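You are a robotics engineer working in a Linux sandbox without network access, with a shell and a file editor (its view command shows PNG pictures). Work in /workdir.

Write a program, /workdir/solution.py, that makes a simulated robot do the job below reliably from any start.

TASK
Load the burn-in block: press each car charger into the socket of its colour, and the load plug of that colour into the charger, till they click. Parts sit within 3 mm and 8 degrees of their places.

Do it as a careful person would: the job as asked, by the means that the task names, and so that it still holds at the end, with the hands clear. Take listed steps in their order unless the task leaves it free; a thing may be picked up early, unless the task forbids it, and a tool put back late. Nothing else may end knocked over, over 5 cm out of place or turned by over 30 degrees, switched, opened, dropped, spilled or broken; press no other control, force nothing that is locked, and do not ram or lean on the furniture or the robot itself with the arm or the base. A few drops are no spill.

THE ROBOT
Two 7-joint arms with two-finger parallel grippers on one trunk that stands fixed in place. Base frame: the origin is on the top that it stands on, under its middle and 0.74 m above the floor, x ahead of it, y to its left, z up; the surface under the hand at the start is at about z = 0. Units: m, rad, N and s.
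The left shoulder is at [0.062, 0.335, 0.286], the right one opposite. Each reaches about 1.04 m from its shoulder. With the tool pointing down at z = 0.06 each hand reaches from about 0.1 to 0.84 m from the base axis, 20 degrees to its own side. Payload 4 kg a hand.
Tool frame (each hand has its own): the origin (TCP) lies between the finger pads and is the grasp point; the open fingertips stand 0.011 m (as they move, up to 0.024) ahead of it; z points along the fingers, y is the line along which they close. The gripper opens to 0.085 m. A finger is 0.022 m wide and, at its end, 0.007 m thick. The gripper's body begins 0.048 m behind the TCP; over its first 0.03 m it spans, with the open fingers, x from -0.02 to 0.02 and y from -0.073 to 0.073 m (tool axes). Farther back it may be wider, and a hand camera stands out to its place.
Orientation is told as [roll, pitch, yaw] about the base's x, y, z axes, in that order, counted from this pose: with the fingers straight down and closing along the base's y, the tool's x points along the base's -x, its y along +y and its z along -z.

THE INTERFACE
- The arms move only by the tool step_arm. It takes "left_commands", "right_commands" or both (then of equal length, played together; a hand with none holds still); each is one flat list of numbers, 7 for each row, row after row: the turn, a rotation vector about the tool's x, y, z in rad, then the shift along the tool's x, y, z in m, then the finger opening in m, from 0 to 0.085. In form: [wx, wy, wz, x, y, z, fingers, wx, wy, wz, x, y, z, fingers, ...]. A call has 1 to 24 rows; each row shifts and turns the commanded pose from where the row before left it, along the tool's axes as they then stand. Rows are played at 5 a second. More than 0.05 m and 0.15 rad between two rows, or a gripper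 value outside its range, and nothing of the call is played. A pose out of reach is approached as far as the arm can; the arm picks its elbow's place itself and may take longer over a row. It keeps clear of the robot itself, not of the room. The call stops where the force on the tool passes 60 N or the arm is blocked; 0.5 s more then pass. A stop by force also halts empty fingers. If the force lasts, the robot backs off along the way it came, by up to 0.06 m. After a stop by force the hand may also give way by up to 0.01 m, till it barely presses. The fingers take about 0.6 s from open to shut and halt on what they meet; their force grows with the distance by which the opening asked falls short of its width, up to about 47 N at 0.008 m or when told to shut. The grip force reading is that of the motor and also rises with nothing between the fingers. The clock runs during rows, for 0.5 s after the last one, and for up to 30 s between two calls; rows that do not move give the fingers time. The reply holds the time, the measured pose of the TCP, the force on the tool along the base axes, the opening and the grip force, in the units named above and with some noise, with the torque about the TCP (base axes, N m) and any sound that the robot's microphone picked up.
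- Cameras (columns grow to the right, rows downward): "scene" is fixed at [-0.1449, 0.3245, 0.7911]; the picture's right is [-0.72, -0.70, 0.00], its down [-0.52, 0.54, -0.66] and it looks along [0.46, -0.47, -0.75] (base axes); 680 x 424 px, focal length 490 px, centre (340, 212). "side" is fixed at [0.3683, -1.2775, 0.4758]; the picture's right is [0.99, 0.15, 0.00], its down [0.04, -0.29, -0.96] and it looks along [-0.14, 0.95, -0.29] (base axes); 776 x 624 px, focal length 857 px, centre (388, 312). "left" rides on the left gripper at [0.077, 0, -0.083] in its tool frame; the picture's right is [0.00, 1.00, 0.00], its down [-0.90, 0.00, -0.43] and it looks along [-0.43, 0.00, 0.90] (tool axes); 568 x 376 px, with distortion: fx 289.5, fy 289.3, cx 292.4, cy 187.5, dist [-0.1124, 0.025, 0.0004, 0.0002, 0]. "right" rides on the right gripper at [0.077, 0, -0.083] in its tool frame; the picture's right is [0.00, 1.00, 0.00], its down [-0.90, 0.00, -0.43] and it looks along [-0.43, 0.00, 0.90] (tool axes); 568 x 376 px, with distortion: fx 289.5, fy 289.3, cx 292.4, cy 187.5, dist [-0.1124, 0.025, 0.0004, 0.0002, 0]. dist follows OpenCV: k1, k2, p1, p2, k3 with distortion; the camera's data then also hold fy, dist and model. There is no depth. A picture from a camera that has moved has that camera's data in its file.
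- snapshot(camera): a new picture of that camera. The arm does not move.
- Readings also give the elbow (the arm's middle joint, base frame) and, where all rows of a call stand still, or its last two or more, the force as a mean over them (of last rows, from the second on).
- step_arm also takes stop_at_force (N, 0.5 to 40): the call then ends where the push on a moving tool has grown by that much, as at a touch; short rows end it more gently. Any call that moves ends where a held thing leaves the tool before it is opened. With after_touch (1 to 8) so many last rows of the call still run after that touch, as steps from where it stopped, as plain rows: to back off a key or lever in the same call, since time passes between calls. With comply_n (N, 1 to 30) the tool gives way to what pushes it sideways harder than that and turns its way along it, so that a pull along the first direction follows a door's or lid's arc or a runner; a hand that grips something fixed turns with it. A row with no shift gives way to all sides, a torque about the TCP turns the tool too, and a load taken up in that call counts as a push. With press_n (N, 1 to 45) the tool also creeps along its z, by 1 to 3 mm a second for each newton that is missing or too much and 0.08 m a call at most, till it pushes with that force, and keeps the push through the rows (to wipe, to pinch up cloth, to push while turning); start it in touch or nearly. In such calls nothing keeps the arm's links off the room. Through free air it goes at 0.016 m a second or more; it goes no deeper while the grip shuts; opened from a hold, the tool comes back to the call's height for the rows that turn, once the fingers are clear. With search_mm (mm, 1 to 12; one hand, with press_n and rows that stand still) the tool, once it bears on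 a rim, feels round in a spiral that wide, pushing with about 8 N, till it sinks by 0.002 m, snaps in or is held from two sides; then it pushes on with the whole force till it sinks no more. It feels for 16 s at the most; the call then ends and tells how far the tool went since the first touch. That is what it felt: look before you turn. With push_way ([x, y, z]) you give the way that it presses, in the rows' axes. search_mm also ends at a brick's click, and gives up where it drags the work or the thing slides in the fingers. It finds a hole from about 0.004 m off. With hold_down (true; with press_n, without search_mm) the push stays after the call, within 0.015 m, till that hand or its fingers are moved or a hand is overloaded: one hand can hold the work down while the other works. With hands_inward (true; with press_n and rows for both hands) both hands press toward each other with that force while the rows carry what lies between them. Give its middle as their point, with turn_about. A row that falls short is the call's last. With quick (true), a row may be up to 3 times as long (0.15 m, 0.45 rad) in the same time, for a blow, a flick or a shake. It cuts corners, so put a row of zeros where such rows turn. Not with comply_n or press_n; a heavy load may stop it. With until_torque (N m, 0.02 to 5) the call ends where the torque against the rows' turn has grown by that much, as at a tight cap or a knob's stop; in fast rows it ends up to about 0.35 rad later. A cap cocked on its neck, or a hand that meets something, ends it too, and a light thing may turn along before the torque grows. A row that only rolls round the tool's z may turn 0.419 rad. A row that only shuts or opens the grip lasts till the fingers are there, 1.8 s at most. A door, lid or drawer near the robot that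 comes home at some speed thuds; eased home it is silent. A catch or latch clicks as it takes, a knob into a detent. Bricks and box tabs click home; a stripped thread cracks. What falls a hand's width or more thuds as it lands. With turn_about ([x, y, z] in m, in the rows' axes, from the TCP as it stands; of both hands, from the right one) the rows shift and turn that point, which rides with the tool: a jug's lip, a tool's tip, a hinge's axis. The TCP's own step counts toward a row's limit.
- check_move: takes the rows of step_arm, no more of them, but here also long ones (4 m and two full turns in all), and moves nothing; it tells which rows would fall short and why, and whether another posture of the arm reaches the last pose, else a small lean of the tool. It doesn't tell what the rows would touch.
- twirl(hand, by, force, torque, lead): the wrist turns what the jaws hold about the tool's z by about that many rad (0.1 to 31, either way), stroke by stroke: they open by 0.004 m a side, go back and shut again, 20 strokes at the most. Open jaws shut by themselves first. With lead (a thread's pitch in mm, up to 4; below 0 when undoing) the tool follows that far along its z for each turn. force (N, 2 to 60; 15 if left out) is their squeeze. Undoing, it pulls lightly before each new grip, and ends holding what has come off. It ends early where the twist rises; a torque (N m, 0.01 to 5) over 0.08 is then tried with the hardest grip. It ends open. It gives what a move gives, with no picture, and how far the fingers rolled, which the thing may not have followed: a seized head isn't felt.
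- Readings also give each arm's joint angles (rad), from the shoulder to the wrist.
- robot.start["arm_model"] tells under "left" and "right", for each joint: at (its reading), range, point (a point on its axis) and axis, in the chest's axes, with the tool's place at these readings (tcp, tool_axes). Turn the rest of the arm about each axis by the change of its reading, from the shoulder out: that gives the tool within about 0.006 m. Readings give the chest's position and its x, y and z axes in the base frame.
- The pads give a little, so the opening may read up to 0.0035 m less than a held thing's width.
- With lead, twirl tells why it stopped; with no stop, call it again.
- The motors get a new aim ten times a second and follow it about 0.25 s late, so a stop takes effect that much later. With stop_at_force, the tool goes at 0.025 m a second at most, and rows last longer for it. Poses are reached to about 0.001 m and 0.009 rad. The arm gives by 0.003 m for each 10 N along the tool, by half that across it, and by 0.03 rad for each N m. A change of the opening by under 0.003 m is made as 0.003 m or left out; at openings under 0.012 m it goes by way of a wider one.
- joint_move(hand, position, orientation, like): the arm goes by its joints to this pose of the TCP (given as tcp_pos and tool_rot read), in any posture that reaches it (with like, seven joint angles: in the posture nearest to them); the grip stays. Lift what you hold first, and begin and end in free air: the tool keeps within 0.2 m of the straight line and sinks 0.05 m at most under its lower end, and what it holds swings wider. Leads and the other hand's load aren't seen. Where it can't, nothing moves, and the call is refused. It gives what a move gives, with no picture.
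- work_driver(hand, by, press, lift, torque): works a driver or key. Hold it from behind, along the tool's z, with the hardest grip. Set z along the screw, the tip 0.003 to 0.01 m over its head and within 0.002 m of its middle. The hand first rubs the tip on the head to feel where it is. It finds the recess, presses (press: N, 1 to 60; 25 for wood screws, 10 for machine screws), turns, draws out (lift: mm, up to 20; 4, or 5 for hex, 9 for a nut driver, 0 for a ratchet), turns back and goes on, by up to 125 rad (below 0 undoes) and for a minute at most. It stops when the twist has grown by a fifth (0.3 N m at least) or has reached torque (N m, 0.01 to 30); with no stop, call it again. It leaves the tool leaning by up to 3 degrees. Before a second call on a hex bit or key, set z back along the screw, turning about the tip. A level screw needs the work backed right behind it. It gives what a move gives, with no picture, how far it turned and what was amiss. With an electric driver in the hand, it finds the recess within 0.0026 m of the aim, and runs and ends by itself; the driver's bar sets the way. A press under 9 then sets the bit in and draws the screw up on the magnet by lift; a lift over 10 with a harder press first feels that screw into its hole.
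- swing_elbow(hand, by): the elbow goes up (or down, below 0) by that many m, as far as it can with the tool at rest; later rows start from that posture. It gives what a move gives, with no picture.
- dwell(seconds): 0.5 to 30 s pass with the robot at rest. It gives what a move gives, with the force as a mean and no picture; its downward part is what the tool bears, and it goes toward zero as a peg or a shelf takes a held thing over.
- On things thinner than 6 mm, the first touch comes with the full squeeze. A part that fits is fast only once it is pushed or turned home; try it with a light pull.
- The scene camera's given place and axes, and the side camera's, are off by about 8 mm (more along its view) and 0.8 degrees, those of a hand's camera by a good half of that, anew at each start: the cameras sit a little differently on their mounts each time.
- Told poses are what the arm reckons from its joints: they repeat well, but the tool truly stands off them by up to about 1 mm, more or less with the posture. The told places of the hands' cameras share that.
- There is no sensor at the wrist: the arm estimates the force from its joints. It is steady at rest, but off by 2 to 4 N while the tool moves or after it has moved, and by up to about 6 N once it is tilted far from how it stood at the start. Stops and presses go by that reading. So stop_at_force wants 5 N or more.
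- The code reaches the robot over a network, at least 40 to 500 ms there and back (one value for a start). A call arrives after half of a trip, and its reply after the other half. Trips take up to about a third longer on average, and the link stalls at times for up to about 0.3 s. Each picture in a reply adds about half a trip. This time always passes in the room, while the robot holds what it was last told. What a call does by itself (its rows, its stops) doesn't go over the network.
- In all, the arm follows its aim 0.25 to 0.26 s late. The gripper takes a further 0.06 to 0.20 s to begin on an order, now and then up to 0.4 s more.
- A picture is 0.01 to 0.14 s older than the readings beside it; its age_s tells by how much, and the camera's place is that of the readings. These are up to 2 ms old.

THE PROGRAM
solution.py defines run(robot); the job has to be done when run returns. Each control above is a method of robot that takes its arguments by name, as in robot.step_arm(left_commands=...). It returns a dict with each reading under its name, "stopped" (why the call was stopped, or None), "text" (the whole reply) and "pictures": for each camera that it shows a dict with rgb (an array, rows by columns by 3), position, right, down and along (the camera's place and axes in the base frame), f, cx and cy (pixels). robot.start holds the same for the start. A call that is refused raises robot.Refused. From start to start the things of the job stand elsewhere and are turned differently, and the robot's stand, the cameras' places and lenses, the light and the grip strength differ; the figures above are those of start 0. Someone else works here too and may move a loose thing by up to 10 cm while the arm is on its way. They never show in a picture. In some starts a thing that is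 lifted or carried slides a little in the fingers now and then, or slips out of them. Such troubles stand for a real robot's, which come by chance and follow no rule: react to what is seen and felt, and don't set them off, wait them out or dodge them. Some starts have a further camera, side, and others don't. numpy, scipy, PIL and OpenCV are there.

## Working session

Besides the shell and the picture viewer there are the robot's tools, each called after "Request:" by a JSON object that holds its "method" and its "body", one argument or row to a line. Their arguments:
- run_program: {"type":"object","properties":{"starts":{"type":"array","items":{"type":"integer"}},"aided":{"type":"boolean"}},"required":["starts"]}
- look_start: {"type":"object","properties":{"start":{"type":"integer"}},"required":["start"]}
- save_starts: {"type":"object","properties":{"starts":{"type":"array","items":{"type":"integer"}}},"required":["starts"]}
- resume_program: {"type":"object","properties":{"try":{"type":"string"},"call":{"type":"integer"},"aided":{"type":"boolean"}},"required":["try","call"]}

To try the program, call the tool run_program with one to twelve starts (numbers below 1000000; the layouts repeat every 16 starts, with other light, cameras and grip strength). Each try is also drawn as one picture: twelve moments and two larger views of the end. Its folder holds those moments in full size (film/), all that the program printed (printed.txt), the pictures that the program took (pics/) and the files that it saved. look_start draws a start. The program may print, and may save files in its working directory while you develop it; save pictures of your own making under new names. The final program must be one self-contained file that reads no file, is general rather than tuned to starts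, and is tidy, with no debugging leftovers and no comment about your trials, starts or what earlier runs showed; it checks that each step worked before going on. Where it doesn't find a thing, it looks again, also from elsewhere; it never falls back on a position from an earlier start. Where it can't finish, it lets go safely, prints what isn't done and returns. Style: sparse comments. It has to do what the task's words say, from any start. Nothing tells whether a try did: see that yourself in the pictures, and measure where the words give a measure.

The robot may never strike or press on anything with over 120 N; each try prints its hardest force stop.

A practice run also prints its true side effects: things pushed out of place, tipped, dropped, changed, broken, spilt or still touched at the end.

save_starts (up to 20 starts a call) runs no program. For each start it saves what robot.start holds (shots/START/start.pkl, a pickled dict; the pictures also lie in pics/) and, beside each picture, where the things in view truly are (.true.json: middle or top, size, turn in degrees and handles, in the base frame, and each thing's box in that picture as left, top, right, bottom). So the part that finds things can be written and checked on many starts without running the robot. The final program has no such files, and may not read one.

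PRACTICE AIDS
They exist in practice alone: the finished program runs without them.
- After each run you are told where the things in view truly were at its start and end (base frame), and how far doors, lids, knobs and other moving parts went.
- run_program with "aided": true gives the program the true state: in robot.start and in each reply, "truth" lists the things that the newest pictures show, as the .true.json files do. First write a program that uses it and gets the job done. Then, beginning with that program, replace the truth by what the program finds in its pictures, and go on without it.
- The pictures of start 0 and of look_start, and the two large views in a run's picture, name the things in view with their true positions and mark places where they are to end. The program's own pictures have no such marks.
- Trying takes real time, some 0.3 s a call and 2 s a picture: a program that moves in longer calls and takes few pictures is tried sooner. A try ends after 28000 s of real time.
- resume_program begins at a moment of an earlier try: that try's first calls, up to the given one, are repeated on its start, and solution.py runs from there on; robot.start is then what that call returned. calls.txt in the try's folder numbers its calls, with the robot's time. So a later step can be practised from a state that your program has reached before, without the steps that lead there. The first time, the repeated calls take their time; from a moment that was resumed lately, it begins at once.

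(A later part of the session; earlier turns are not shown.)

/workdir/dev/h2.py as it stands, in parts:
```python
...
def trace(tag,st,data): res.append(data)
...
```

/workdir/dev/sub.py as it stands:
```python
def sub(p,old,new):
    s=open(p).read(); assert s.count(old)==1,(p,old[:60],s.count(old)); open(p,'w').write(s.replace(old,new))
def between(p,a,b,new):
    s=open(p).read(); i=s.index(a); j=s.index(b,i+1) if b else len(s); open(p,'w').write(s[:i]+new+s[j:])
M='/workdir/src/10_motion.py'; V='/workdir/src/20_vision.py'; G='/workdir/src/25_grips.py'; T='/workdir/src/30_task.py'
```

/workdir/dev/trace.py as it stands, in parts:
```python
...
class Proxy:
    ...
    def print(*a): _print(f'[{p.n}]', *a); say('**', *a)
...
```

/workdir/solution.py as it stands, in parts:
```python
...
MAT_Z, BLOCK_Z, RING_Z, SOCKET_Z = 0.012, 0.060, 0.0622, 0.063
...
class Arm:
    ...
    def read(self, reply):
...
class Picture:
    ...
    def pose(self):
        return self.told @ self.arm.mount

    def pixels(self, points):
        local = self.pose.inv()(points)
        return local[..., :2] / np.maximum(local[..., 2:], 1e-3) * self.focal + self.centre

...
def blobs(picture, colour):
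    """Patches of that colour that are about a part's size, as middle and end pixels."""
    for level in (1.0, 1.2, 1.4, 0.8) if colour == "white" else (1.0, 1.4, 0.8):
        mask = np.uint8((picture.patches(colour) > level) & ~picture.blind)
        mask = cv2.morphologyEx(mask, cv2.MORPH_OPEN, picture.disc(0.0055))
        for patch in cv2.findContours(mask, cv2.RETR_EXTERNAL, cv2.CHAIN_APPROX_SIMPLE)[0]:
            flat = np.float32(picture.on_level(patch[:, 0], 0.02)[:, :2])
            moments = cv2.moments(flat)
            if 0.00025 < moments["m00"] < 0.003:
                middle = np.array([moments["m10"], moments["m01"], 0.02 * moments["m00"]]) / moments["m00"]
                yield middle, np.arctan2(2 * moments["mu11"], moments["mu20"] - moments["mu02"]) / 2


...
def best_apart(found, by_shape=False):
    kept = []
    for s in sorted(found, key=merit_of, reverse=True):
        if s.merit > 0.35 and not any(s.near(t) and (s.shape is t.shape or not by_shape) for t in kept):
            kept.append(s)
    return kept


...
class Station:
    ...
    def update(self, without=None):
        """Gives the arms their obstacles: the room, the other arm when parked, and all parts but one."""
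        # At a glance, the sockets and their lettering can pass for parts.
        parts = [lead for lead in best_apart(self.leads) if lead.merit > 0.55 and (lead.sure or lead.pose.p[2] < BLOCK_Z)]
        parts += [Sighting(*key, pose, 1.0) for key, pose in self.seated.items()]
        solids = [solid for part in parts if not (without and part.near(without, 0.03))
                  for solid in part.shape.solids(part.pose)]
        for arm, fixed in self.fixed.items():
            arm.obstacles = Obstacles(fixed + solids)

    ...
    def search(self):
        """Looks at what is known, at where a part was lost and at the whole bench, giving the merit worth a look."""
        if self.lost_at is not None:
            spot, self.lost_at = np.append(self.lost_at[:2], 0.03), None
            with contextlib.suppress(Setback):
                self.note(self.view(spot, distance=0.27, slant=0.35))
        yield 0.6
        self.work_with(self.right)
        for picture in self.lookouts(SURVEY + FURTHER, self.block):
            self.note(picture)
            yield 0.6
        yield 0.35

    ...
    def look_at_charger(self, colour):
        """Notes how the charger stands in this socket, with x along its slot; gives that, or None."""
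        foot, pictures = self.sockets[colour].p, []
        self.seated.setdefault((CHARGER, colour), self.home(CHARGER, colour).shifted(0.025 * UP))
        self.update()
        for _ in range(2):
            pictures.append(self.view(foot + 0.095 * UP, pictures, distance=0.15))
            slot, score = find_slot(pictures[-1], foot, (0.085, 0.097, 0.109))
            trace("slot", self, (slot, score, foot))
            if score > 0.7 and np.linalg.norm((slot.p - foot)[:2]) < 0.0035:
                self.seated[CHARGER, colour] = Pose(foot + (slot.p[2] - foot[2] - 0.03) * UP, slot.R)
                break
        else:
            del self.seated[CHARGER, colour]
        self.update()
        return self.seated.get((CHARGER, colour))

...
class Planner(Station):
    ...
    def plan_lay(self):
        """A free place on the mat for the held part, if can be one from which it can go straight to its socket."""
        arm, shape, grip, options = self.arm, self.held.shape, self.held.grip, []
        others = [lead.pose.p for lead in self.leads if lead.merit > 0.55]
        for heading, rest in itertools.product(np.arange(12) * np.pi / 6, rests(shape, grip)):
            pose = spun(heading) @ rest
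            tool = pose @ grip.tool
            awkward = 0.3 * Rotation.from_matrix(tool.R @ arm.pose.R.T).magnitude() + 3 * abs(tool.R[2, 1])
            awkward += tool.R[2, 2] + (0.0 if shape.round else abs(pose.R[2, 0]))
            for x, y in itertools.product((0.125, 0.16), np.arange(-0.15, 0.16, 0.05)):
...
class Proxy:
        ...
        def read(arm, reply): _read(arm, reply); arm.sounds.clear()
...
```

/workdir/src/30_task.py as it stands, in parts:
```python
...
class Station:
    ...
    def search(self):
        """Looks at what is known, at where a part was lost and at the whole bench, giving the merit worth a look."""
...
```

Request:
{"method": "run_program", "body": {
  "starts": [1,6,7,9],
  "aided": true
}}

```text
start 1: the program ran to its end; ended at 1234 s after 603 calls; force stops 0; side effects: none; picture: runs/023_start1/film.png
truly, at the start (base frame, m): car charger middle [0.41, -0.339, 0.024], turned -3.0 degrees; load plug middle [0.219, -0.51, 0.018], turned -39.0 degrees; car charger middle [0.23, -0.071, 0.024], turned -116.0 degrees; load plug middle [0.354, -0.28, 0.018], turned -9.0 degrees; car charger middle [0.172, 0.02, 0.012], turned -126.0 degrees; load plug middle [0.439, -0.472, 0.018], turned 97.0 degrees; car charger middle [0.308, 0.045, 0.024], turned -164.0 degrees; load plug middle [0.184, -0.436, 0.011], turned -74.0 degrees; orange-sealed box middle [0.422, 0.233, 0.067], turned -90.0 degrees; blue-sealed box middle [0.364, 0.235, 0.067], turned -90.0 degrees; burn-in leaflet middle [0.642, -0.225, 0.133], turned -89.0 degrees; burn-in block middle [0.285, -0.23, 0.038], turned -90.0 degrees; red-sealed box middle [0.306, 0.233, 0.067], turned -90.0 degrees; burn-in pallet middle [0.36, -0.23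, 0.019], turned -90.0 degrees; ribbed foam stand middle [0.335, 0.235, 0.017], turned -90.0 degrees; green-sealed box middle [0.248, 0.235, 0.067], turned -90.0 degrees
truly, at the end (base frame, m): car charger middle [0.285, -0.139, 0.055], turned -89.0 degrees; load plug middle [0.285, -0.139, 0.098], turned -89.0 degrees; car charger middle [0.285, -0.199, 0.055], turned 90.0 degrees; load plug middle [0.285, -0.199, 0.098], turned -90.0 degrees; car charger middle [0.285, -0.259, 0.055], turned -89.0 degrees; load plug middle [0.286, -0.259, 0.098], turned 91.0 degrees; car charger middle [0.286, -0.319, 0.055], turned -89.0 degrees; load plug middle [0.286, -0.319, 0.098], turned -90.0 degrees; export carton left bottom flap middle [0.25, 0.665, 0.008], turned to 0.0 degrees (shut 90.0, open 0.0); export carton front bottom flap middle [0.246, 0.635, 0.002], turned to 0.0 degrees (shut 90.0, open 0.0); export carton left wall middle [0.36, 0.665, 0.008], turned to 2.0 degrees (shut 90.0, open 0.0); export carton back bottom flap middle [0.246, 0.485, 0.011], turned to 0.0 degrees (shut 90.0, open 0.0); red tape gun middle [0.368, 0.867, 0.029], turned 5.0 degrees; export carton back wall middle [0.36, 0.485, 0.011], turned to 178.0 degrees (shut 90.0, open 0.0); export carton left top flap middle [0.47, 0.665, 0.008], turned to 0.0 degrees (shut 90.0, open 0.0); export carton right wall middle [0.36, 0.455, 0.004], turned to 2.0 degrees (shut 90.0, open 0.0)
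truly, parts that move: export carton back top flap turns from 90 (shut) to 0 (open) degrees: 0 at the start, 0 to 0 on the way, 0 at the end; export carton right top flap turns from 90 (shut) to 0 (open) degrees: -0 at the start, -0 to -0 on the way, -0 at the end; export carton back wall turns from 90 (shut) to 0 (open) degrees: 178 at the start, 178 to 178 on the way, 178 at the end; export carton front top flap turns from 90 (shut) to 0 (open) degrees: 0 at the start, 0 to 0 on the way, 0 at the end; export carton back bottom flap turns from 90 (shut) to 0 (open) degrees: 0 at the start, 0 to 0 on the way, 0 at the end; export carton left bottom flap turns from 90 (shut) to 0 (open) degrees: 0 at the start, 0 to 0 on the way, 0 at the end; export carton front bottom flap turns from 90 (shut) to 0 (open) degrees: 0 at the start, 0 to 0 on the way, 0 at the end; export carton left wall turns from 90 (shut) to 0 (open) degrees: 2 at the start, 2 to 2 on the way, 2 at the end
[163] HURT drop blue charger
[166] Retrying the blue charger: it slipped in the fingers
[245] [245] STOP joint_move stopped (right hand): the held thing left the tool; the commanded pose is now the measured one
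[245] Retrying the yellow charger: stopped (right hand): the held thing left the tool; the commanded pose is now the measured one
[266] HURT drop yellow charger
[269] Retrying the yellow charger: it slipped in the fingers
[335] HURT drop red plug
[338] Retrying the red plug: it slipped in the fingers
[464] HURT drop blue plug
[467] Retrying the blue plug: it slipped in the fingers
[561] HURT deaf yellow plug
[587] HURT deaf yellow plug
[600] end t=1234

start 6: the program ran to its end; ended at 1077 s after 653 calls; force stops 0; side effects: none; picture: runs/023_start6/film.png
truly, at the start (base frame, m): car charger middle [0.393, 0.037, 0.024], turned -89.0 degrees; load plug middle [0.197, -0.15, 0.018], turned 71.0 degrees; car charger middle [0.221, 0.149, 0.024], turned 132.0 degrees; load plug middle [0.366, -0.048, 0.018], turned -87.0 degrees; car charger middle [0.269, 0.13, 0.042], turned 79.0 degrees; load plug middle [0.363, -0.357, 0.018], turned -121.0 degrees; car charger middle [0.386, 0.154, 0.024], turned -134.0 degrees; load plug middle [0.193, -0.116, 0.016], turned -55.0 degrees; burn-in block middle [0.285, -0.13, 0.038], turned -90.0 degrees; orange-sealed box middle [0.422, 0.333, 0.067], turned -90.0 degrees; burn-in pallet middle [0.36, -0.13, 0.019], turned -90.0 degrees; blue-sealed box middle [0.364, 0.335, 0.067], turned -90.0 degrees; burn-in leaflet middle [0.634, -0.098, 0.133], turned -90.0 degrees; red-sealed box middle [0.306, 0.333, 0.067], turned -90.0 degrees; ribbed foam stand middle [0.335, 0.335, 0.017], turned -90.0 degrees; green-sealed box middle [0.248, 0.335, 0.067], turned -90.0 degrees
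truly, at the end (base frame, m): car charger middle [0.285, -0.04, 0.055], turned 89.0 degrees; load plug middle [0.285, -0.04, 0.098], turned -90.0 degrees; car charger middle [0.285, -0.1, 0.055], turned 90.0 degrees; load plug middle [0.285, -0.1, 0.098], turned -89.0 degrees; car charger middle [0.285, -0.16, 0.055], turned -89.0 degrees; load plug middle [0.285, -0.16, 0.098], turned -90.0 degrees; car charger middle [0.285, -0.22, 0.055], turned -91.0 degrees; load plug middle [0.285, -0.22, 0.098], turned 89.0 degrees; export carton left bottom flap middle [0.25, 0.765, 0.008], turned to 0.0 degrees (shut 90.0, open 0.0); export carton back bottom flap middle [0.246, 0.585, 0.011], turned to 0.0 degrees (shut 90.0, open 0.0); export carton left wall middle [0.36, 0.765, 0.008], turned to 2.0 degrees (shut 90.0, open 0.0); export carton back wall middle [0.36, 0.585, 0.011], turned to 178.0 degrees (shut 90.0, open 0.0); export carton left top flap middle [0.47, 0.765, 0.008], turned to 0.0 degrees (shut 90.0, open 0.0); red tape gun middle [0.369, 0.967, 0.029], turned 5.0 degrees
truly, parts that move: export carton left bottom flap turns from 90 (shut) to 0 (open) degrees: 0 at the start, 0 to 0 on the way, 0 at the end; export carton back bottom flap turns from 90 (shut) to 0 (open) degrees: 0 at the start, 0 to 0 on the way, 0 at the end; export carton left wall turns from 90 (shut) to 0 (open) degrees: 2 at the start, 2 to 2 on the way, 2 at the end; export carton back wall turns from 90 (shut) to 0 (open) degrees: 178 at the start, 178 to 178 on the way, 178 at the end; export carton right wall turns from 90 (shut) to 0 (open) degrees: 2 at the start, 2 to 2 on the way, 2 at the end; export carton left top flap turns from 90 (shut) to 0 (open) degrees: 0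 at the start, 0 to 0 on the way, 0 at the end; export carton front top flap turns from 90 (shut) to 0 (open) degrees: 0 at the start, 0 to 0 on the way, 0 at the end; export carton back top flap turns from 90 (shut) to 0 (open) degrees: 0 at the start, 0 to 0 on the way, 0 at the end
[34] HURT drop red charger
[37] Retrying the red charger: it slipped in the fingers
[165] HURT drop blue charger
[168] Retrying the blue charger: it slipped in the fingers
[335] HURT deaf red plug
[363] HURT deaf red plug
[458] HURT drop blue plug
[461] Retrying the blue plug: it slipped in the fingers
[577] HURT drop yellow plug
[580] Retrying the yellow plug: it slipped in the fingers
[653] end t=1077

start 7: the program ran to its end; ended at 1194 s after 642 calls; force stops 0; side effects: none; picture: runs/023_start7/film.png
truly, at the start (base frame, m): car charger middle [0.336, -0.232, 0.024], turned 38.0 degrees; load plug middle [0.121, -0.153, 0.006], turned -85.0 degrees; car charger middle [0.248, 0.095, 0.024], turned -120.0 degrees; load plug middle [0.298, -0.111, 0.018], turned 173.0 degrees; car charger middle [0.159, -0.074, 0.025], turned 122.0 degrees; load plug middle [0.271, -0.398, 0.018], turned 178.0 degrees; car charger middle [0.288, 0.213, 0.012], turned -11.0 degrees; load plug middle [0.123, -0.25, 0.006], turned -44.0 degrees; burn-in leaflet middle [0.597, -0.145, 0.133], turned -89.0 degrees; orange-sealed box middle [0.372, 0.333, 0.067], turned -90.0 degrees; blue-sealed box middle [0.314, 0.335, 0.067], turned -90.0 degrees; red-sealed box middle [0.256, 0.333, 0.067], turned -90.0 degrees; burn-in pallet middle [0.31, -0.13, 0.019], turned -90.0 degrees; ribbed foam stand middle [0.285, 0.335, 0.017], turned -90.0 degrees; burn-in block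 middle [0.235, -0.13, 0.038], turned -90.0 degrees; green-sealed box middle [0.198, 0.335, 0.067], turned -90.0 degrees
truly, at the end (base frame, m): car charger middle [0.235, -0.039, 0.055], turned -90.0 degrees; load plug middle [0.235, -0.039, 0.098], turned -90.0 degrees; car charger middle [0.235, -0.099, 0.055], turned 90.0 degrees; load plug middle [0.235, -0.099, 0.098], turned -91.0 degrees; car charger middle [0.235, -0.159, 0.055], turned 90.0 degrees; load plug middle [0.235, -0.159, 0.098], turned 90.0 degrees; car charger middle [0.235, -0.219, 0.055], turned 92.0 degrees; load plug middle [0.235, -0.219, 0.098], turned -89.0 degrees; export carton left bottom flap middle [0.2, 0.765, 0.008], turned to 0.0 degrees (shut 90.0, open 0.0); export carton back bottom flap middle [0.196, 0.585, 0.011], turned to 0.0 degrees (shut 90.0, open 0.0); export carton left wall middle [0.31, 0.765, 0.008], turned to 2.0 degrees (shut 90.0, open 0.0); export carton back wall middle [0.31, 0.585, 0.011], turned to 178.0 degrees (shut 90.0, open 0.0); export carton left top flap middle [0.42, 0.765, 0.008], turned to 0.0 degrees (shut 90.0, open 0.0); red tape gun middle [0.318, 0.967, 0.029], turned 5.0 degrees; export carton back top flap middle [0.424, 0.585, 0.011], turned to 0.0 degrees (shut 90.0, open 0.0); green-sealed box middle [0.198, 0.335, 0.067], turned -90.0 degrees
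truly, parts that move: export carton right top flap turns from 90 (shut) to 0 (open) degrees: -0 at the start, -0 to -0 on the way, -0 at the end; export carton back top flap turns from 90 (shut) to 0 (open) degrees: 0 at the start, 0 to 0 on the way, 0 at the end; export carton right wall turns from 90 (shut) to 0 (open) degrees: 2 at the start, 2 to 2 on the way, 2 at the end; export carton back wall turns from 90 (shut) to 0 (open) degrees: 178 at the start, 178 to 178 on the way, 178 at the end; export carton left bottom flap turns from 90 (shut) to 0 (open) degrees: 0 at the start, 0 to 0 on the way, 0 at the end; export carton back bottom flap turns from 90 (shut) to 0 (open) degrees: 0 at the start, 0 to 0 on the way, 0 at the end; export carton left wall turns from 90 (shut) to 0 (open) degrees: 2 at the start, 2 to 2 on the way, 2 at the end; export carton left top flap turns from 90 (shut) to 0 (open) degrees: 0 at the start, 0 to 0 on the way, 0 at the end
[38] HURT drop red charger
[41] Retrying the red charger: it slipped in the fingers
[251] HURT drop yellow charger
[254] Retrying the yellow charger: it slipped in the fingers
[369] HURT drop red plug
[371] [371] heard thud
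[372] Retrying the red plug: it slipped in the fingers
[482] HURT drop blue plug
[485] Retrying the blue plug: it slipped in the fingers
[595] HURT deaf yellow plug
[625] HURT deaf yellow plug
[639] end t=1194

start 9: the program ran to its end; ended at 947 s after 566 calls; force stops 0; side effects: none; picture: runs/023_start9/film.png
truly, at the start (base frame, m): car charger middle [0.399, -0.354, 0.024], turned -109.0 degrees; load plug middle [0.229, -0.468, 0.018], turned -117.0 degrees; car charger middle [0.062, -0.139, 0.012], turned -32.0 degrees; load plug middle [0.353, -0.281, 0.018], turned 141.0 degrees; car charger middle [0.135, -0.399, 0.012], turned 74.0 degrees; load plug middle [0.374, -0.507, 0.018], turned 51.0 degrees; car charger middle [0.439, -0.002, 0.024], turned 164.0 degrees; load plug middle [0.176, -0.542, 0.006], turned 80.0 degrees; burn-in leaflet middle [0.646, -0.295, 0.133], turned -90.0 degrees; orange-sealed box middle [0.422, 0.183, 0.067], turned -90.0 degrees; burn-in pallet middle [0.36, -0.28, 0.019], turned -90.0 degrees; blue-sealed box middle [0.364, 0.185, 0.067], turned -90.0 degrees; burn-in block middle [0.285, -0.28, 0.038], turned -90.0 degrees; red-sealed box middle [0.306, 0.183, 0.067], turned -90.0 degrees; ribbed foam stand middle [0.335, 0.185, 0.017], turned -90.0 degrees
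truly, at the end (base frame, m): car charger middle [0.285, -0.19, 0.055], turned 89.0 degrees; load plug middle [0.285, -0.19, 0.098], turned -90.0 degrees; car charger middle [0.285, -0.25, 0.055], turned 90.0 degrees; load plug middle [0.285, -0.25, 0.098], turned -90.0 degrees; car charger middle [0.285, -0.31, 0.055], turned 91.0 degrees; load plug middle [0.285, -0.31, 0.098], turned -89.0 degrees; car charger middle [0.285, -0.37, 0.055], turned 90.0 degrees; load plug middle [0.285, -0.37, 0.098], turned -90.0 degrees; export carton left bottom flap middle [0.25, 0.615, 0.008], turned to 0.0 degrees (shut 90.0, open 0.0); export carton front bottom flap middle [0.246, 0.585, 0.002], turned to 0.0 degrees (shut 90.0, open 0.0); export carton left wall middle [0.36, 0.615, 0.008], turned to 2.0 degrees (shut 90.0, open 0.0); red tape gun middle [0.369, 0.817, 0.029], turned 5.0 degrees; export carton back bottom flap middle [0.246, 0.435, 0.011], turned to 0.0 degrees (shut 90.0, open 0.0); export carton left top flap middle [0.47, 0.615, 0.008], turned to 0.0 degrees (shut 90.0, open 0.0)
truly, parts that move: export carton right wall turns from 90 (shut) to 0 (open) degrees: 2 at the start, 2 to 2 on the way, 2 at the end; export carton right top flap turns from 90 (shut) to 0 (open) degrees: -0 at the start, -0 to -0 on the way, -0 at the end; export carton back wall turns from 90 (shut) to 0 (open) degrees: 178 at the start, 178 to 178 on the way, 178 at the end; export carton left wall turns from 90 (shut) to 0 (open) degrees: 2 at the start, 2 to 2 on the way, 2 at the end; export carton back top flap turns from 90 (shut) to 0 (open) degrees: 0 at the start, 0 to 0 on the way, 0 at the end; export carton left top flap turns from 90 (shut) to 0 (open) degrees: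 0 at the start, 0 to 0 on the way, 0 at the end; export carton left bottom flap turns from 90 (shut) to 0 (open) degrees: 0 at the start, 0 to 0 on the way, 0 at the end; export carton front bottom flap turns from 90 (shut) to 0 (open) degrees: 0 at the start, 0 to 0 on the way, 0 at the end
[35] [35] STOP step_arm stopped in row 5 (right hand): the held thing left the tool; the commanded pose is now the measured one
[35] Retrying the red charger: it slipped in the fingers
[58] HURT drop red charger
[61] Retrying the red charger: it slipped in the fingers
[150] HURT drop white charger
[153] Retrying the white charger: it slipped in the fingers
[238] HURT drop blue charger
[241] Retrying the blue charger: it slipped in the fingers
[335] HURT drop yellow charger
[338] Retrying the yellow charger: it slipped in the fingers
[528] HURT deaf yellow plug
[550] HURT deaf yellow plug
[564] end t=947
```

```bash
cd /workdir; python dev/sum.py 023 | cut -c1-220 | head -90; cat src/25_grips.py
```

```text
== 023_start1
   ** HURT drop blue charger
   ** Retrying the blue charger: it slipped in the fingers
   ** Retrying the yellow charger: stopped (right hand): the held thing left the tool
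   [251 t532] slot 0.46 (-0.2,-1.2,110.1) -8.5deg
   ** HURT drop yellow charger
   ** Retrying the yellow charger: it slipped in the fingers
   [275 t587] slot 0.53 (1.2,0.2,112.1) -89.5deg
   ** HURT drop red plug
   ** Retrying the red plug: it slipped in the fingers
   [369 t796] pressed False 11.2:-1 9.5:3 9.2:8 9.0:16 8.5:20 8.4:21 side [-1. -3.]
   [376 t805] pressed False 10.6:1 10.5:7 10.2:14 10.2:19 10.1:22 side [-1. -2.]
   [414 t874] pressed False 10.2:-2 8.0:-2 7.0:4 6.4:11 6.2:17 5.6:22 side [-0. -3.]
   [431 t896] pressed False 10.1:-2 7.6:0 7.0:6 6.7:14 6.1:16 4.4:17 3.4:21 2.2:28 2.1:35 1.9:42 0.6:47 -1.9:47 -3.2:46 -6.3:46 -9.5:45 side [ 3. -2.]
   [464 t970] hover blue plug w20.1 err (-1.9,-0.3,-4.6) tilt 1 yaw -89.0
   ** HURT drop blue plug
   ** Retrying the blue plug: it slipped in the fingers
   ** HURT deaf yellow plug
   [576 t1182] pressed False 11.1:-1 8.1:-0 6.3:3 5.5:10 4.8:15 1.7:18 0.0:17 -2.5:22 -2.6:30 -2.7:38 -3.1:45 -3.6:49 -5.2:49 -6.6:48 -8.0:48 side [-3. -
   ** HURT deaf yellow plug
   [595 t1214] pressed False 0.1:3 0.1:9 -0.0:18 -0.1:26 -0.2:35 -0.3:43 -0.3:51 -0.3:54 side [-5. -2.]
   ** end t=1234
   peaks [22, 28, 15, 21, 34, 19, 9]
== 023_start6
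   ** HURT drop red charger
   ** Retrying the red charger: it slipped in the fingers
   [44 t93] slot 0.48 (-0.5,3.5,73.0) -88.6deg
   ** HURT drop blue charger
   ** Retrying the blue charger: it slipped in the fingers
   [172 t278] slot 0.69 (0.7,5.0,75.6) 22.9deg
   [174 t281] slot 0.48 (5.0,1.0,109.9) -68.6deg
   ** HURT deaf red plug
   [353 t556] pressed False 11.2:0 7.8:-0 6.7:4 6.2:7 2.9:9 0.5:9 -1.2:13 -1.5:19 -1.6:25 -1.7:32 -1.8:39 -1.9:45 -2.8:49 -3.2:50 -3.6:50 -4.7:50 -5.4:50
   ** HURT deaf red plug
   [372 t580] pressed False 0.2:3 0.1:9 0.1:16 0.1:22 -0.0:29 0.1:36 0.1:42 0.1:49 -0.0:53 side [-7. -6.]
   ** HURT drop blue plug
   ** Retrying the blue plug: it slipped in the fingers
   [473 t744] plan left s 2.9 w20+16 lean25v tool-in-part (0.0,21.6,10.8)
   ** HURT drop yellow plug
   ** Retrying the yellow plug: it slipped in the fingers
   [595 t974] study yellow plug n3 m0.77 flat ? (382.1,-169.7,22.1) true load plug(-1.1,0.7,-0.1) tilt 90
   ** end t=1077
   peaks [30, 33, 26, 20, 12, 20, 16]
== 023_start7
   ** HURT drop red charger
   ** Retrying the red charger: it slipped in the fingers
   [48 t116] slot 0.46 (-0.5,3.5,73.0) -87.4deg
   ** HURT drop yellow charger
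   ** Retrying the yellow charger: it slipped in the fingers
   ** HURT drop red plug
   ** [371] heard thud
   ** Retrying the red plug: it slipped in the fingers
   ** HURT drop blue plug
   ** Retrying the blue plug: it slipped in the fingers
   [545 t1014] plan left s 3.0 w20+16 lean12v tool-in-part (0.0,21.3,2.7)
   [557 t1049] check m0.90 moved 6.1
   ** HURT deaf yellow plug
   [614 t1148] pressed False 10.9:0 8.3:3 7.1:8 6.9:15 4.5:15 3.3:20 3.0:26 -0.7:27 -0.8:35 -1.0:42 -1.5:49 -2.5:50 -3.1:51 -4.1:51 -4.4:50 -4.7:51 -6.4:
   ** HURT deaf yellow plug
   [633 t1175] pressed False -0.1:1 -0.2:10 -0.2:19 -0.3:28 -0.4:37 -0.4:45 -0.5:52 -0.6:54 side [-5. -7.]
   ** end t=1194
   peaks [40, 27, 22, 32, 17, 13, 16]
== 023_start9
   ** Retrying the red charger: it slipped in the fingers
   [42 t98] slot 0.46 (-1.0,3.3,74.4) -70.0deg
   ** HURT drop red charger
   ** Retrying the red charger: it slipped in the fingers
   ** HURT drop white charger
   ** Retrying the white charger: it slipped in the fingers
   ** HURT drop blue charger
   ** Retrying the blue charger: it slipped in the fingers
   ** HURT drop yellow charger
   ** Retrying the yellow charger: it slipped in the fingers
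   ** HURT deaf yellow plug
   [540 t913] pressed False 11.5:2 8.5:5 8.0:11 5.1:11 2.1:12 0.7:15 0.5:24 0.3:32 0.1:40 -2.1:41 -5.7:38 -8.6:39 side [-3. -2.]
   ** HURT deaf yellow plug
   [559 t936] pressed False -0.1:-1 -0.2:8 -0.3:16 -0.3:25 -0.4:33 -0.5:41 -0.6:49 -0.6:52 -0.6:55 side [-9.  2.]
   ** end t=947
   peaks [36, 24, 15, 20, 17, 19, 15]


# ---------------------------------------------------------------- ways to hold a part

@dataclass
class Hold:
    """Two faces to pinch: the way across them, their distance, points on them, and points that the pads must miss."""
    cost: float
    across: tuple
    width: float
    contact: np.ndarray
    shunned: np.ndarray = None


def spots(x, y, z):
    return lattice(*(np.arange(low, high + 0.1, 2.0) for low, high in (x, y, z))) / 1000


HOLDS = {CHARGER: [Hold(0.0, (1, 0, 0), 0.026, spots((0, 0), (0, 0), (9, 29))),
                   Hold(0.5, (1, 0, 0), 0.0206, spots((0, 0), (0, 0), (-20, 6)), spots((-8, 8), (-8, 8), (8, 8))),
                   Hold(0.6, (0, 0, 1), 0.06, spots((-1, 1), (-1, 1), (0, 0)))],
         PLUG: [Hold(0.0, (1, 0, 0), 0.02, spots((0, 0), (-5, 5), (-11.5, 20.5))),
                Hold(0.2, (0, 1, 0), 0.012, spots((-9, 9), (0, 0), (-11.5, 20.5))),
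                Hold(0.6, (0, 0, 1), 0.043, spots((-3, 3), (-1, 1), (0, 0)))]}
HOVER = 0.07
LEANS = np.radians([0, 12, -12, 25, -25, 36, -36, 45, -45, 53, -53, 62, -62, 72, -72])


@dataclass
class Grip:
    """The tool's pose in the part's frame. `direct` grips leave the part free to be plugged in."""
    tool: Pose
    width: float
    direct: bool


@dataclass
class Reach:
    """How an arm gets to a pose: in which posture, along which line, and with the fingers how far open."""
    cost: float
    tool: Pose
    way: np.ndarray
    opening: float
    joints: np.ndarray = None

    @property
    def hover(self):
        return self.tool.shifted(HOVER * self.way)


def rests(shape, grip):
    """The poses, about the origin, in which a part held so can be laid on a level top."""
    for roll in np.arange(0, 2 * np.pi, np.pi / 18 if shape.round else np.pi / 2):
        pose = shape.lying((0, 0), 0.0, 0.0, roll)
        tool = pose @ grip.tool
        if (tool.R[2, 2] < -0.25 and abs(tool.R[2, 1]) < 0.4 and (tool(BODY[:, :3])[:, 2] - BODY[:, 3]).min() > 0.01
                and tool(finger_points(grip.width))[:, 2].min() > -0.006):
            yield pose


def stances(part):
    """Ways to turn the hand for a part, as cost, hold, axes, and whether the part could go straight to its socket."""
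    shape, axis = part.shape, part.pose.R[:, 2]
    trusted = part.sure and (part.flat or shape.round or axis[2] > 0.9)
    for hold in HOLDS[shape]:
        if shape.round and not hold.across[2]:
            level = frame(axis, UP + 0.001)[:, 0]
            closings = [(0.0, turn(axis, roll) @ level) for roll in np.radians(np.arange(-90, 90, 10))]
        else:
            across = part.pose.R @ hold.across
            closings = [(skew, turn(frame(across, UP + 0.001)[:, 0], skew) @ across)
                        for skew in (0, 0.09, -0.09, 0.18, -0.18)]
        for (skew, closing), lean in itertools.product(closings, LEANS):
            if abs(closing[2]) < 0.6:
                R = frame(turn(closing, lean) @ frame(closing, -UP)[:, 1], closing)
                cost = hold.cost + 3 * abs(skew) + 1.5 * abs(closing[2]) + 0.8 * abs(lean)
                slant = np.arccos(np.clip(-R[:, 2] @ axis, -1, 1))
                if abs(np.cos(slant)) < 0.93:
                    yield cost + 2.0 + 3 * max(0.0, abs(slant - np.pi / 2) - 0.8), hold, R, False
                if trusted and slant < 1.17 and not skew and not hold.across[2]:
                    yield cost + 1.8 * max(0.0, slant - 0.8), hold, R, True


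def seats(part, hold, R, direct):
    """The places of the TCP at which the pads hold the part, and what each costs."""
    to_tool = part.pose.R.T @ R
    contact = hold.contact @ to_tool * [1, 0, 1]
    low, high = contact.min(0), contact.max(0)
    tips = lattice(np.arange(low[0] - 0.008, high[0] + 0.009, 0.002), [0.0],
                   np.arange(low[2] + 0.003, high[2] + 0.012, 0.001))

    def depth(points):
        offset = tips[:, None] - points
        return np.minimum(0.011 - np.abs(offset[..., 0]), offset[..., 2])

    usable = (depth(contact).max(1) > 0.0028) & (tips[:, 2] < low[2] + 0.03)
    if hold.shunned is not None:
        usable &= depth(hold.shunned @ to_tool).max(1) < -0.001
    if direct:
        usable &= tips @ to_tool[2] - 0.011 * abs(to_tool[2, 0]) > part.shape.bare
    tips = tips[usable]
    inside = depth(contact)
    share = (inside > 0.001) / (inside > 0.001).sum(1, keepdims=True)
    middle = share @ contact
    spread = np.sqrt(np.abs(share @ (contact ** 2).sum(1) - (middle ** 2).sum(1)))
    lever = np.linalg.norm((middle - 0.004 * to_tool[2])[:, [0, 2]], axis=1)
    costs = 200 * np.maximum(0.007 - inside.max(1), 0) + 120 * np.maximum(0.006 - spread, 0) + 20 * lever
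    return part.pose.p + (tips - [0, 0, fingertip(hold.width)]) @ R.T, costs


def roomiest(arm, R, places, costs, width, span, cargo):
    """Of these places for a tool with these axes, the best reach that leaves room for the fingers and `cargo`."""
    def gap(points, shift=0.0):
        return arm.obstacles.gap(places[:, None] + shift + points @ R.T, most=0.006)

    free = gap(finger_points(width)) > 0.001 if len(places) else []
    if not np.any(free):
        return None
    order = np.flatnonzero(free)[np.argsort(costs[free])]
    order = np.append(order[:10], order[10::max(1, len(order) // 30)])
    places, costs, best = places[order], costs[order], None
    for (detour, way), spare in itertools.product(((0.0, UP), (0.4, -R[:, 2])), (0.016, 0.011, 0.007)):
        floor = detour + 700 * max(0.0, 0.006 - spare / 2)
        steps = np.outer([0.004 / max(way[2], 0.2), 0.012, 0.025, 0.045, HOVER], way)
        if best and best.cost <= costs[0] + floor:
            continue
        if detour and arm.obstacles.gap(np.vstack(cargo + steps[1:, None])) < -0.001:
            continue
        fingers = finger_points(span + spare)
        room = np.minimum(np.min([gap(fingers, step) for step in steps], axis=0), spare / 2 - 0.001)
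        total = np.where((room > 0.0015) & (gap(fingers) > 0.001), costs, np.inf)
        total += detour + 700 * np.maximum(0.005 - room, 0)
        if total.min() < (best.cost if best else np.inf):
            best = Reach(total.min(), Pose(places[total.argmin()], R), way, span + spare)
    return best


def postures(arm, reach, sides=(1, -1)):
    """The reach with the hand one way round and the other, where the arm can make it."""
    for side in sides:
        tool = Pose(reach.tool.p, reach.tool.R * [side, side, 1])
        room = min(arm.body_gap(tool.shifted(step * reach.way)) for step in (0, HOVER / 2, HOVER))
        choice = room > 0.005 and arm.posture(tool.shifted(HOVER * reach.way), tool)
        if choice:
            cost = reach.cost + 0.15 * choice[0] + 60 * max(0.0, 0.015 - room)
            yield Reach(cost, tool, reach.way, reach.opening, choice[1])
```

View /workdir/runs/023_start7/film.png

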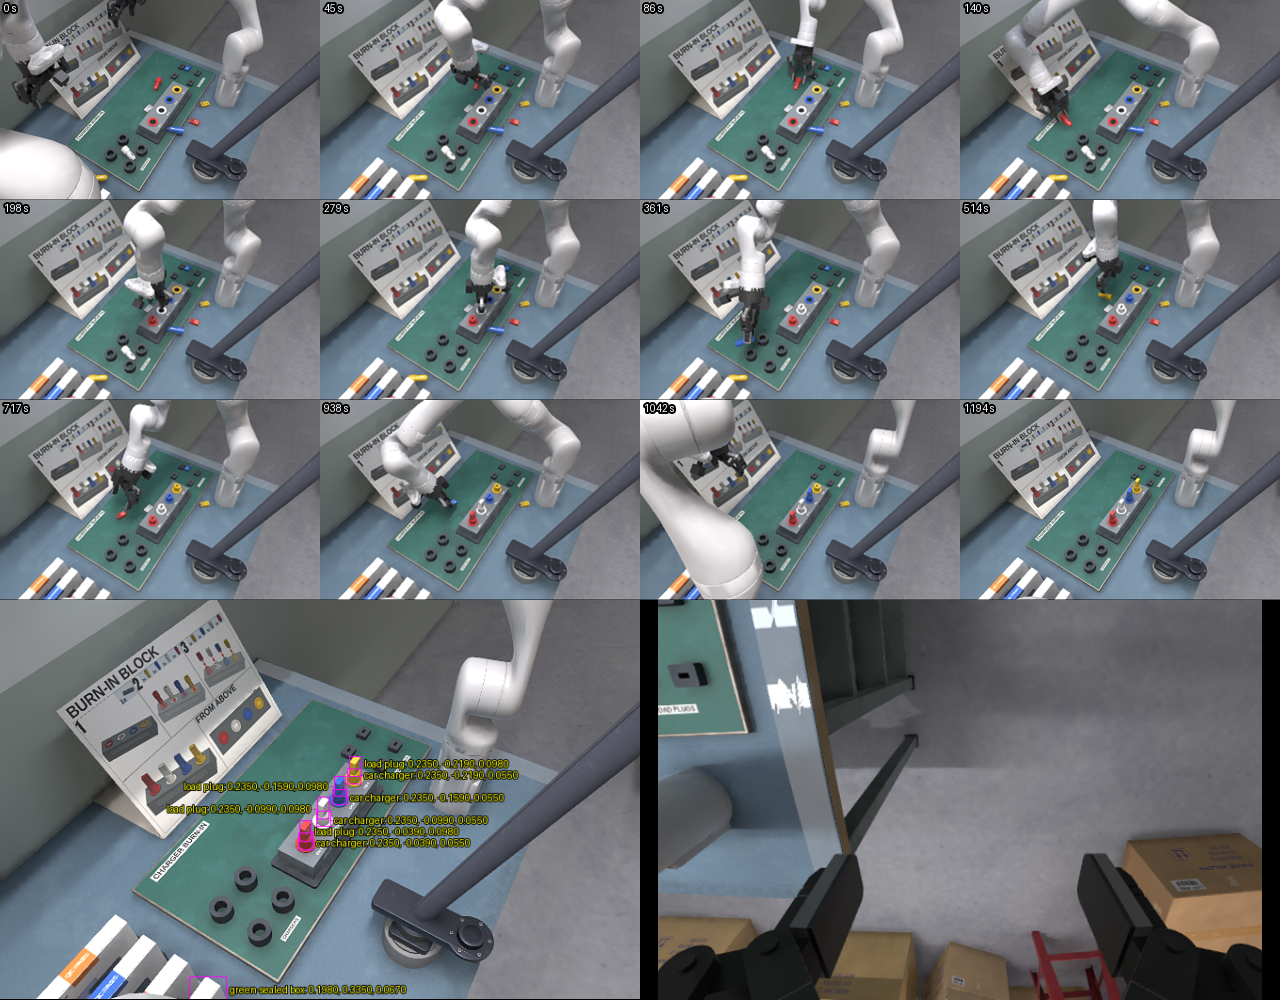

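```bash
cd /workdir && sed -n '/^\[39[0-9]/,/^\[45[0-9]/p' runs/023_start1/trace.txt | cut -c1-250 | head -50; python - <<'E'
import re,glob,numpy as np
rows=[]
for f in sorted(glob.glob('/workdir/runs/02[0-3]_*/trace.txt')):
    for l in open(f):
        m=re.search(r'\] slot ([\d.]+) \(([-\d.]+),([-\d.]+),([-\d.]+)\)',l)
        if m: rows.append([float(x) for x in m.groups()])
r=np.array(rows); print(len(r))
good=r[r[:,0]>0.7]; print('good',len(good),'score pct',np.percentile(good[:,0],[0,1,5,50]),'z',np.percentile(good[:,3],[0,1,5,25,50,75,95,100]),'off',np.percentile(np.hypot(good[:,1],good[:,2]),[50,95,100]))
print(r[(r[:,0]<=0.78)&(r[:,0]>0.5)])
E
```

```text
[393 t829] plug m0.68 (-0.0,0.6,-1.3) slot 0.53
[395 t832] study white plug n1 m1.00 flat sure (441.5,-244.4,18.0) true load plug(-0.5,-1.6,-0.0) tilt 90
[395 t832] plan right D 1.2 w20+16 lean45v tool-in-part (0.0,19.8,19.8)
[398 t839] check m0.98 moved 0.3
[403] refused joint_move it found no way there; nothing moved
[407 t862] hover white plug w20.1 err (-0.4,0.6,0.8) tilt 0 yaw -90.0
[408 t866] above white plug w20.1 err (-0.8,0.7,1.5) tilt 0 yaw -90.0
[414 t874] pressed False 10.2:-2 8.0:-2 7.0:4 6.4:11 6.2:17 5.6:22 side [-0. -3.]
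[416 t876] above white plug w20.1 err (-0.4,-0.3,0.9) tilt 0 yaw -90.0
[431 t896] pressed False 10.1:-2 7.6:0 7.0:6 6.7:14 6.1:16 4.4:17 3.4:21 2.2:28 2.1:35 1.9:42 0.6:47 -1.9:47 -3.2:46 -6.3:46 -9.5:45 side [ 3. -2.]
[437 t906] plug m0.85 (-0.7,0.8,4.9) slot 0.52
[446 t922] pressed True 5.0:-0 4.5:5 4.2:12 4.0:19 -0.1:17 side [ 2. -1.]
[450 t929] plug m0.64 (-0.5,0.2,-0.6) slot 0.51
268
good 216 score pct [0.85 0.86 0.88 0.93] z [ 82.1    82.2    83.3    85.075  88.5   102.4   106.6   112.9  ] off [0.53851648 1.07676943 1.65529454]
[[  0.52  -2.    -5.   105.8 ]
 [  0.57  -4.3    1.3   99.5 ]
 [  0.55   0.    -5.   106.7 ]
 [  0.53   1.2    0.2  112.1 ]
 [  0.69   0.7    5.    75.6 ]]
```

```bash
cd /workdir && python - <<'E'
exec(open('/workdir/dev/sub.py').read())
sub(T,'if score > 0.7 and np.linalg.norm((slot.p - foot)[:2]) < 0.0035:','if score > 0.76 and np.linalg.norm((slot.p - foot)[:2]) < 0.0035:')
sub(T,'"""A free place on the mat for the held part, if can be one from which it can go straight to its socket."""','"""A free place on the mat for the held part, preferably one from which it can go straight to its socket."""')
sub(T,'"""Looks at what is known, at where a part was lost and at the whole bench, giving the merit worth a look."""','"""Looks further and further afield, giving each time the least merit that makes a lead worth a look."""')
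sub(T,'''        parts = [lead for lead in best_apart(self.leads) if lead.merit > 0.55 and (lead.sure or lead.pose.p[2] < BLOCK_Z)]
''','''        parts = [lead for lead in best_apart(self.leads)
                 if lead.merit > 0.55 and (lead.sure or lead.pose.p[2] < BLOCK_Z)]
''')
sub(V,'''"""Patches of that colour that are about a part's size, as middle and end pixels."""''','''"""Patches of that colour that are about a part's size, as middle and heading."""''')
E
cat > final.sh <<'E'
#!/bin/bash
# builds the final solution.py: src without the dev-only trace() lines
cd /workdir; cat src/*.py | grep -v '^ *trace("' > solution.py; python3 -m py_compile solution.py
E
chmod +x final.sh; ./final.sh
grep -n trace solution.py; awk 'length>120{print FILENAME": "FNR": "length}' solution.py; python -m pyflakes solution.py 2>&1 | head; grep -n '#' solution.py | grep -v -- '----'; wc -l solution.py
python - <<'E'
import ast,re,collections
src=open('/workdir/solution.py').read(); t=ast.parse(src)
words=collections.Counter(re.findall(r'[A-Za-z_]\w*',src))
for n in ast.walk(t):
    if isinstance(n,(ast.FunctionDef,ast.ClassDef)) and words[n.name]<2 and not n.name.startswith('__'): print('unused def',n.name)
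for n in t.body:
    if isinstance(n,ast.Assign):
        for x in ast.walk(n.targets[0]):
            if isinstance(x,ast.Name) and words[x.id]<2: print('unused const',x.id)
for f in ast.walk(t):
    if isinstance(f,ast.FunctionDef):
        st={x.id for x in ast.walk(f) if isinstance(x,ast.Name) and isinstance(x.ctx,ast.Store)}|{a.arg for a in f.args.args}
        ld={x.id for x in ast.walk(f) if isinstance(x,ast.Name) and isinstance(x.ctx,ast.Load)}
        u=st-ld-{'_','self'}
        if u: print('unused local',f.name,u)
attrs=collections.Counter()
for n in ast.walk(t):
    if isinstance(n,ast.Attribute) and isinstance(n.ctx,ast.Load): attrs[n.attr]+=1
for n in ast.walk(t):
    if isinstance(n,ast.Attribute) and isinstance(n.ctx,ast.Store) and not attrs[n.attr]: print('unused attr',n.attr)
E
```

```text
1353:                                         if np.trace(tool.R.T @ reach.tool.R) > 2.8
python3.13: No module named pyflakes
20:# The fixture, in the block's frame: origin on the bench under its middle, y along the sockets.
297:    # -- planning
379:    # -- moving
693:    # The upright faces of a white plug mirror the bench, so only its top stands out.
1110:        # At a glance, the sockets and their lettering can pass for parts.
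1480:        # The pads have squared the part up and centred it between them.
1692 solution.py
```

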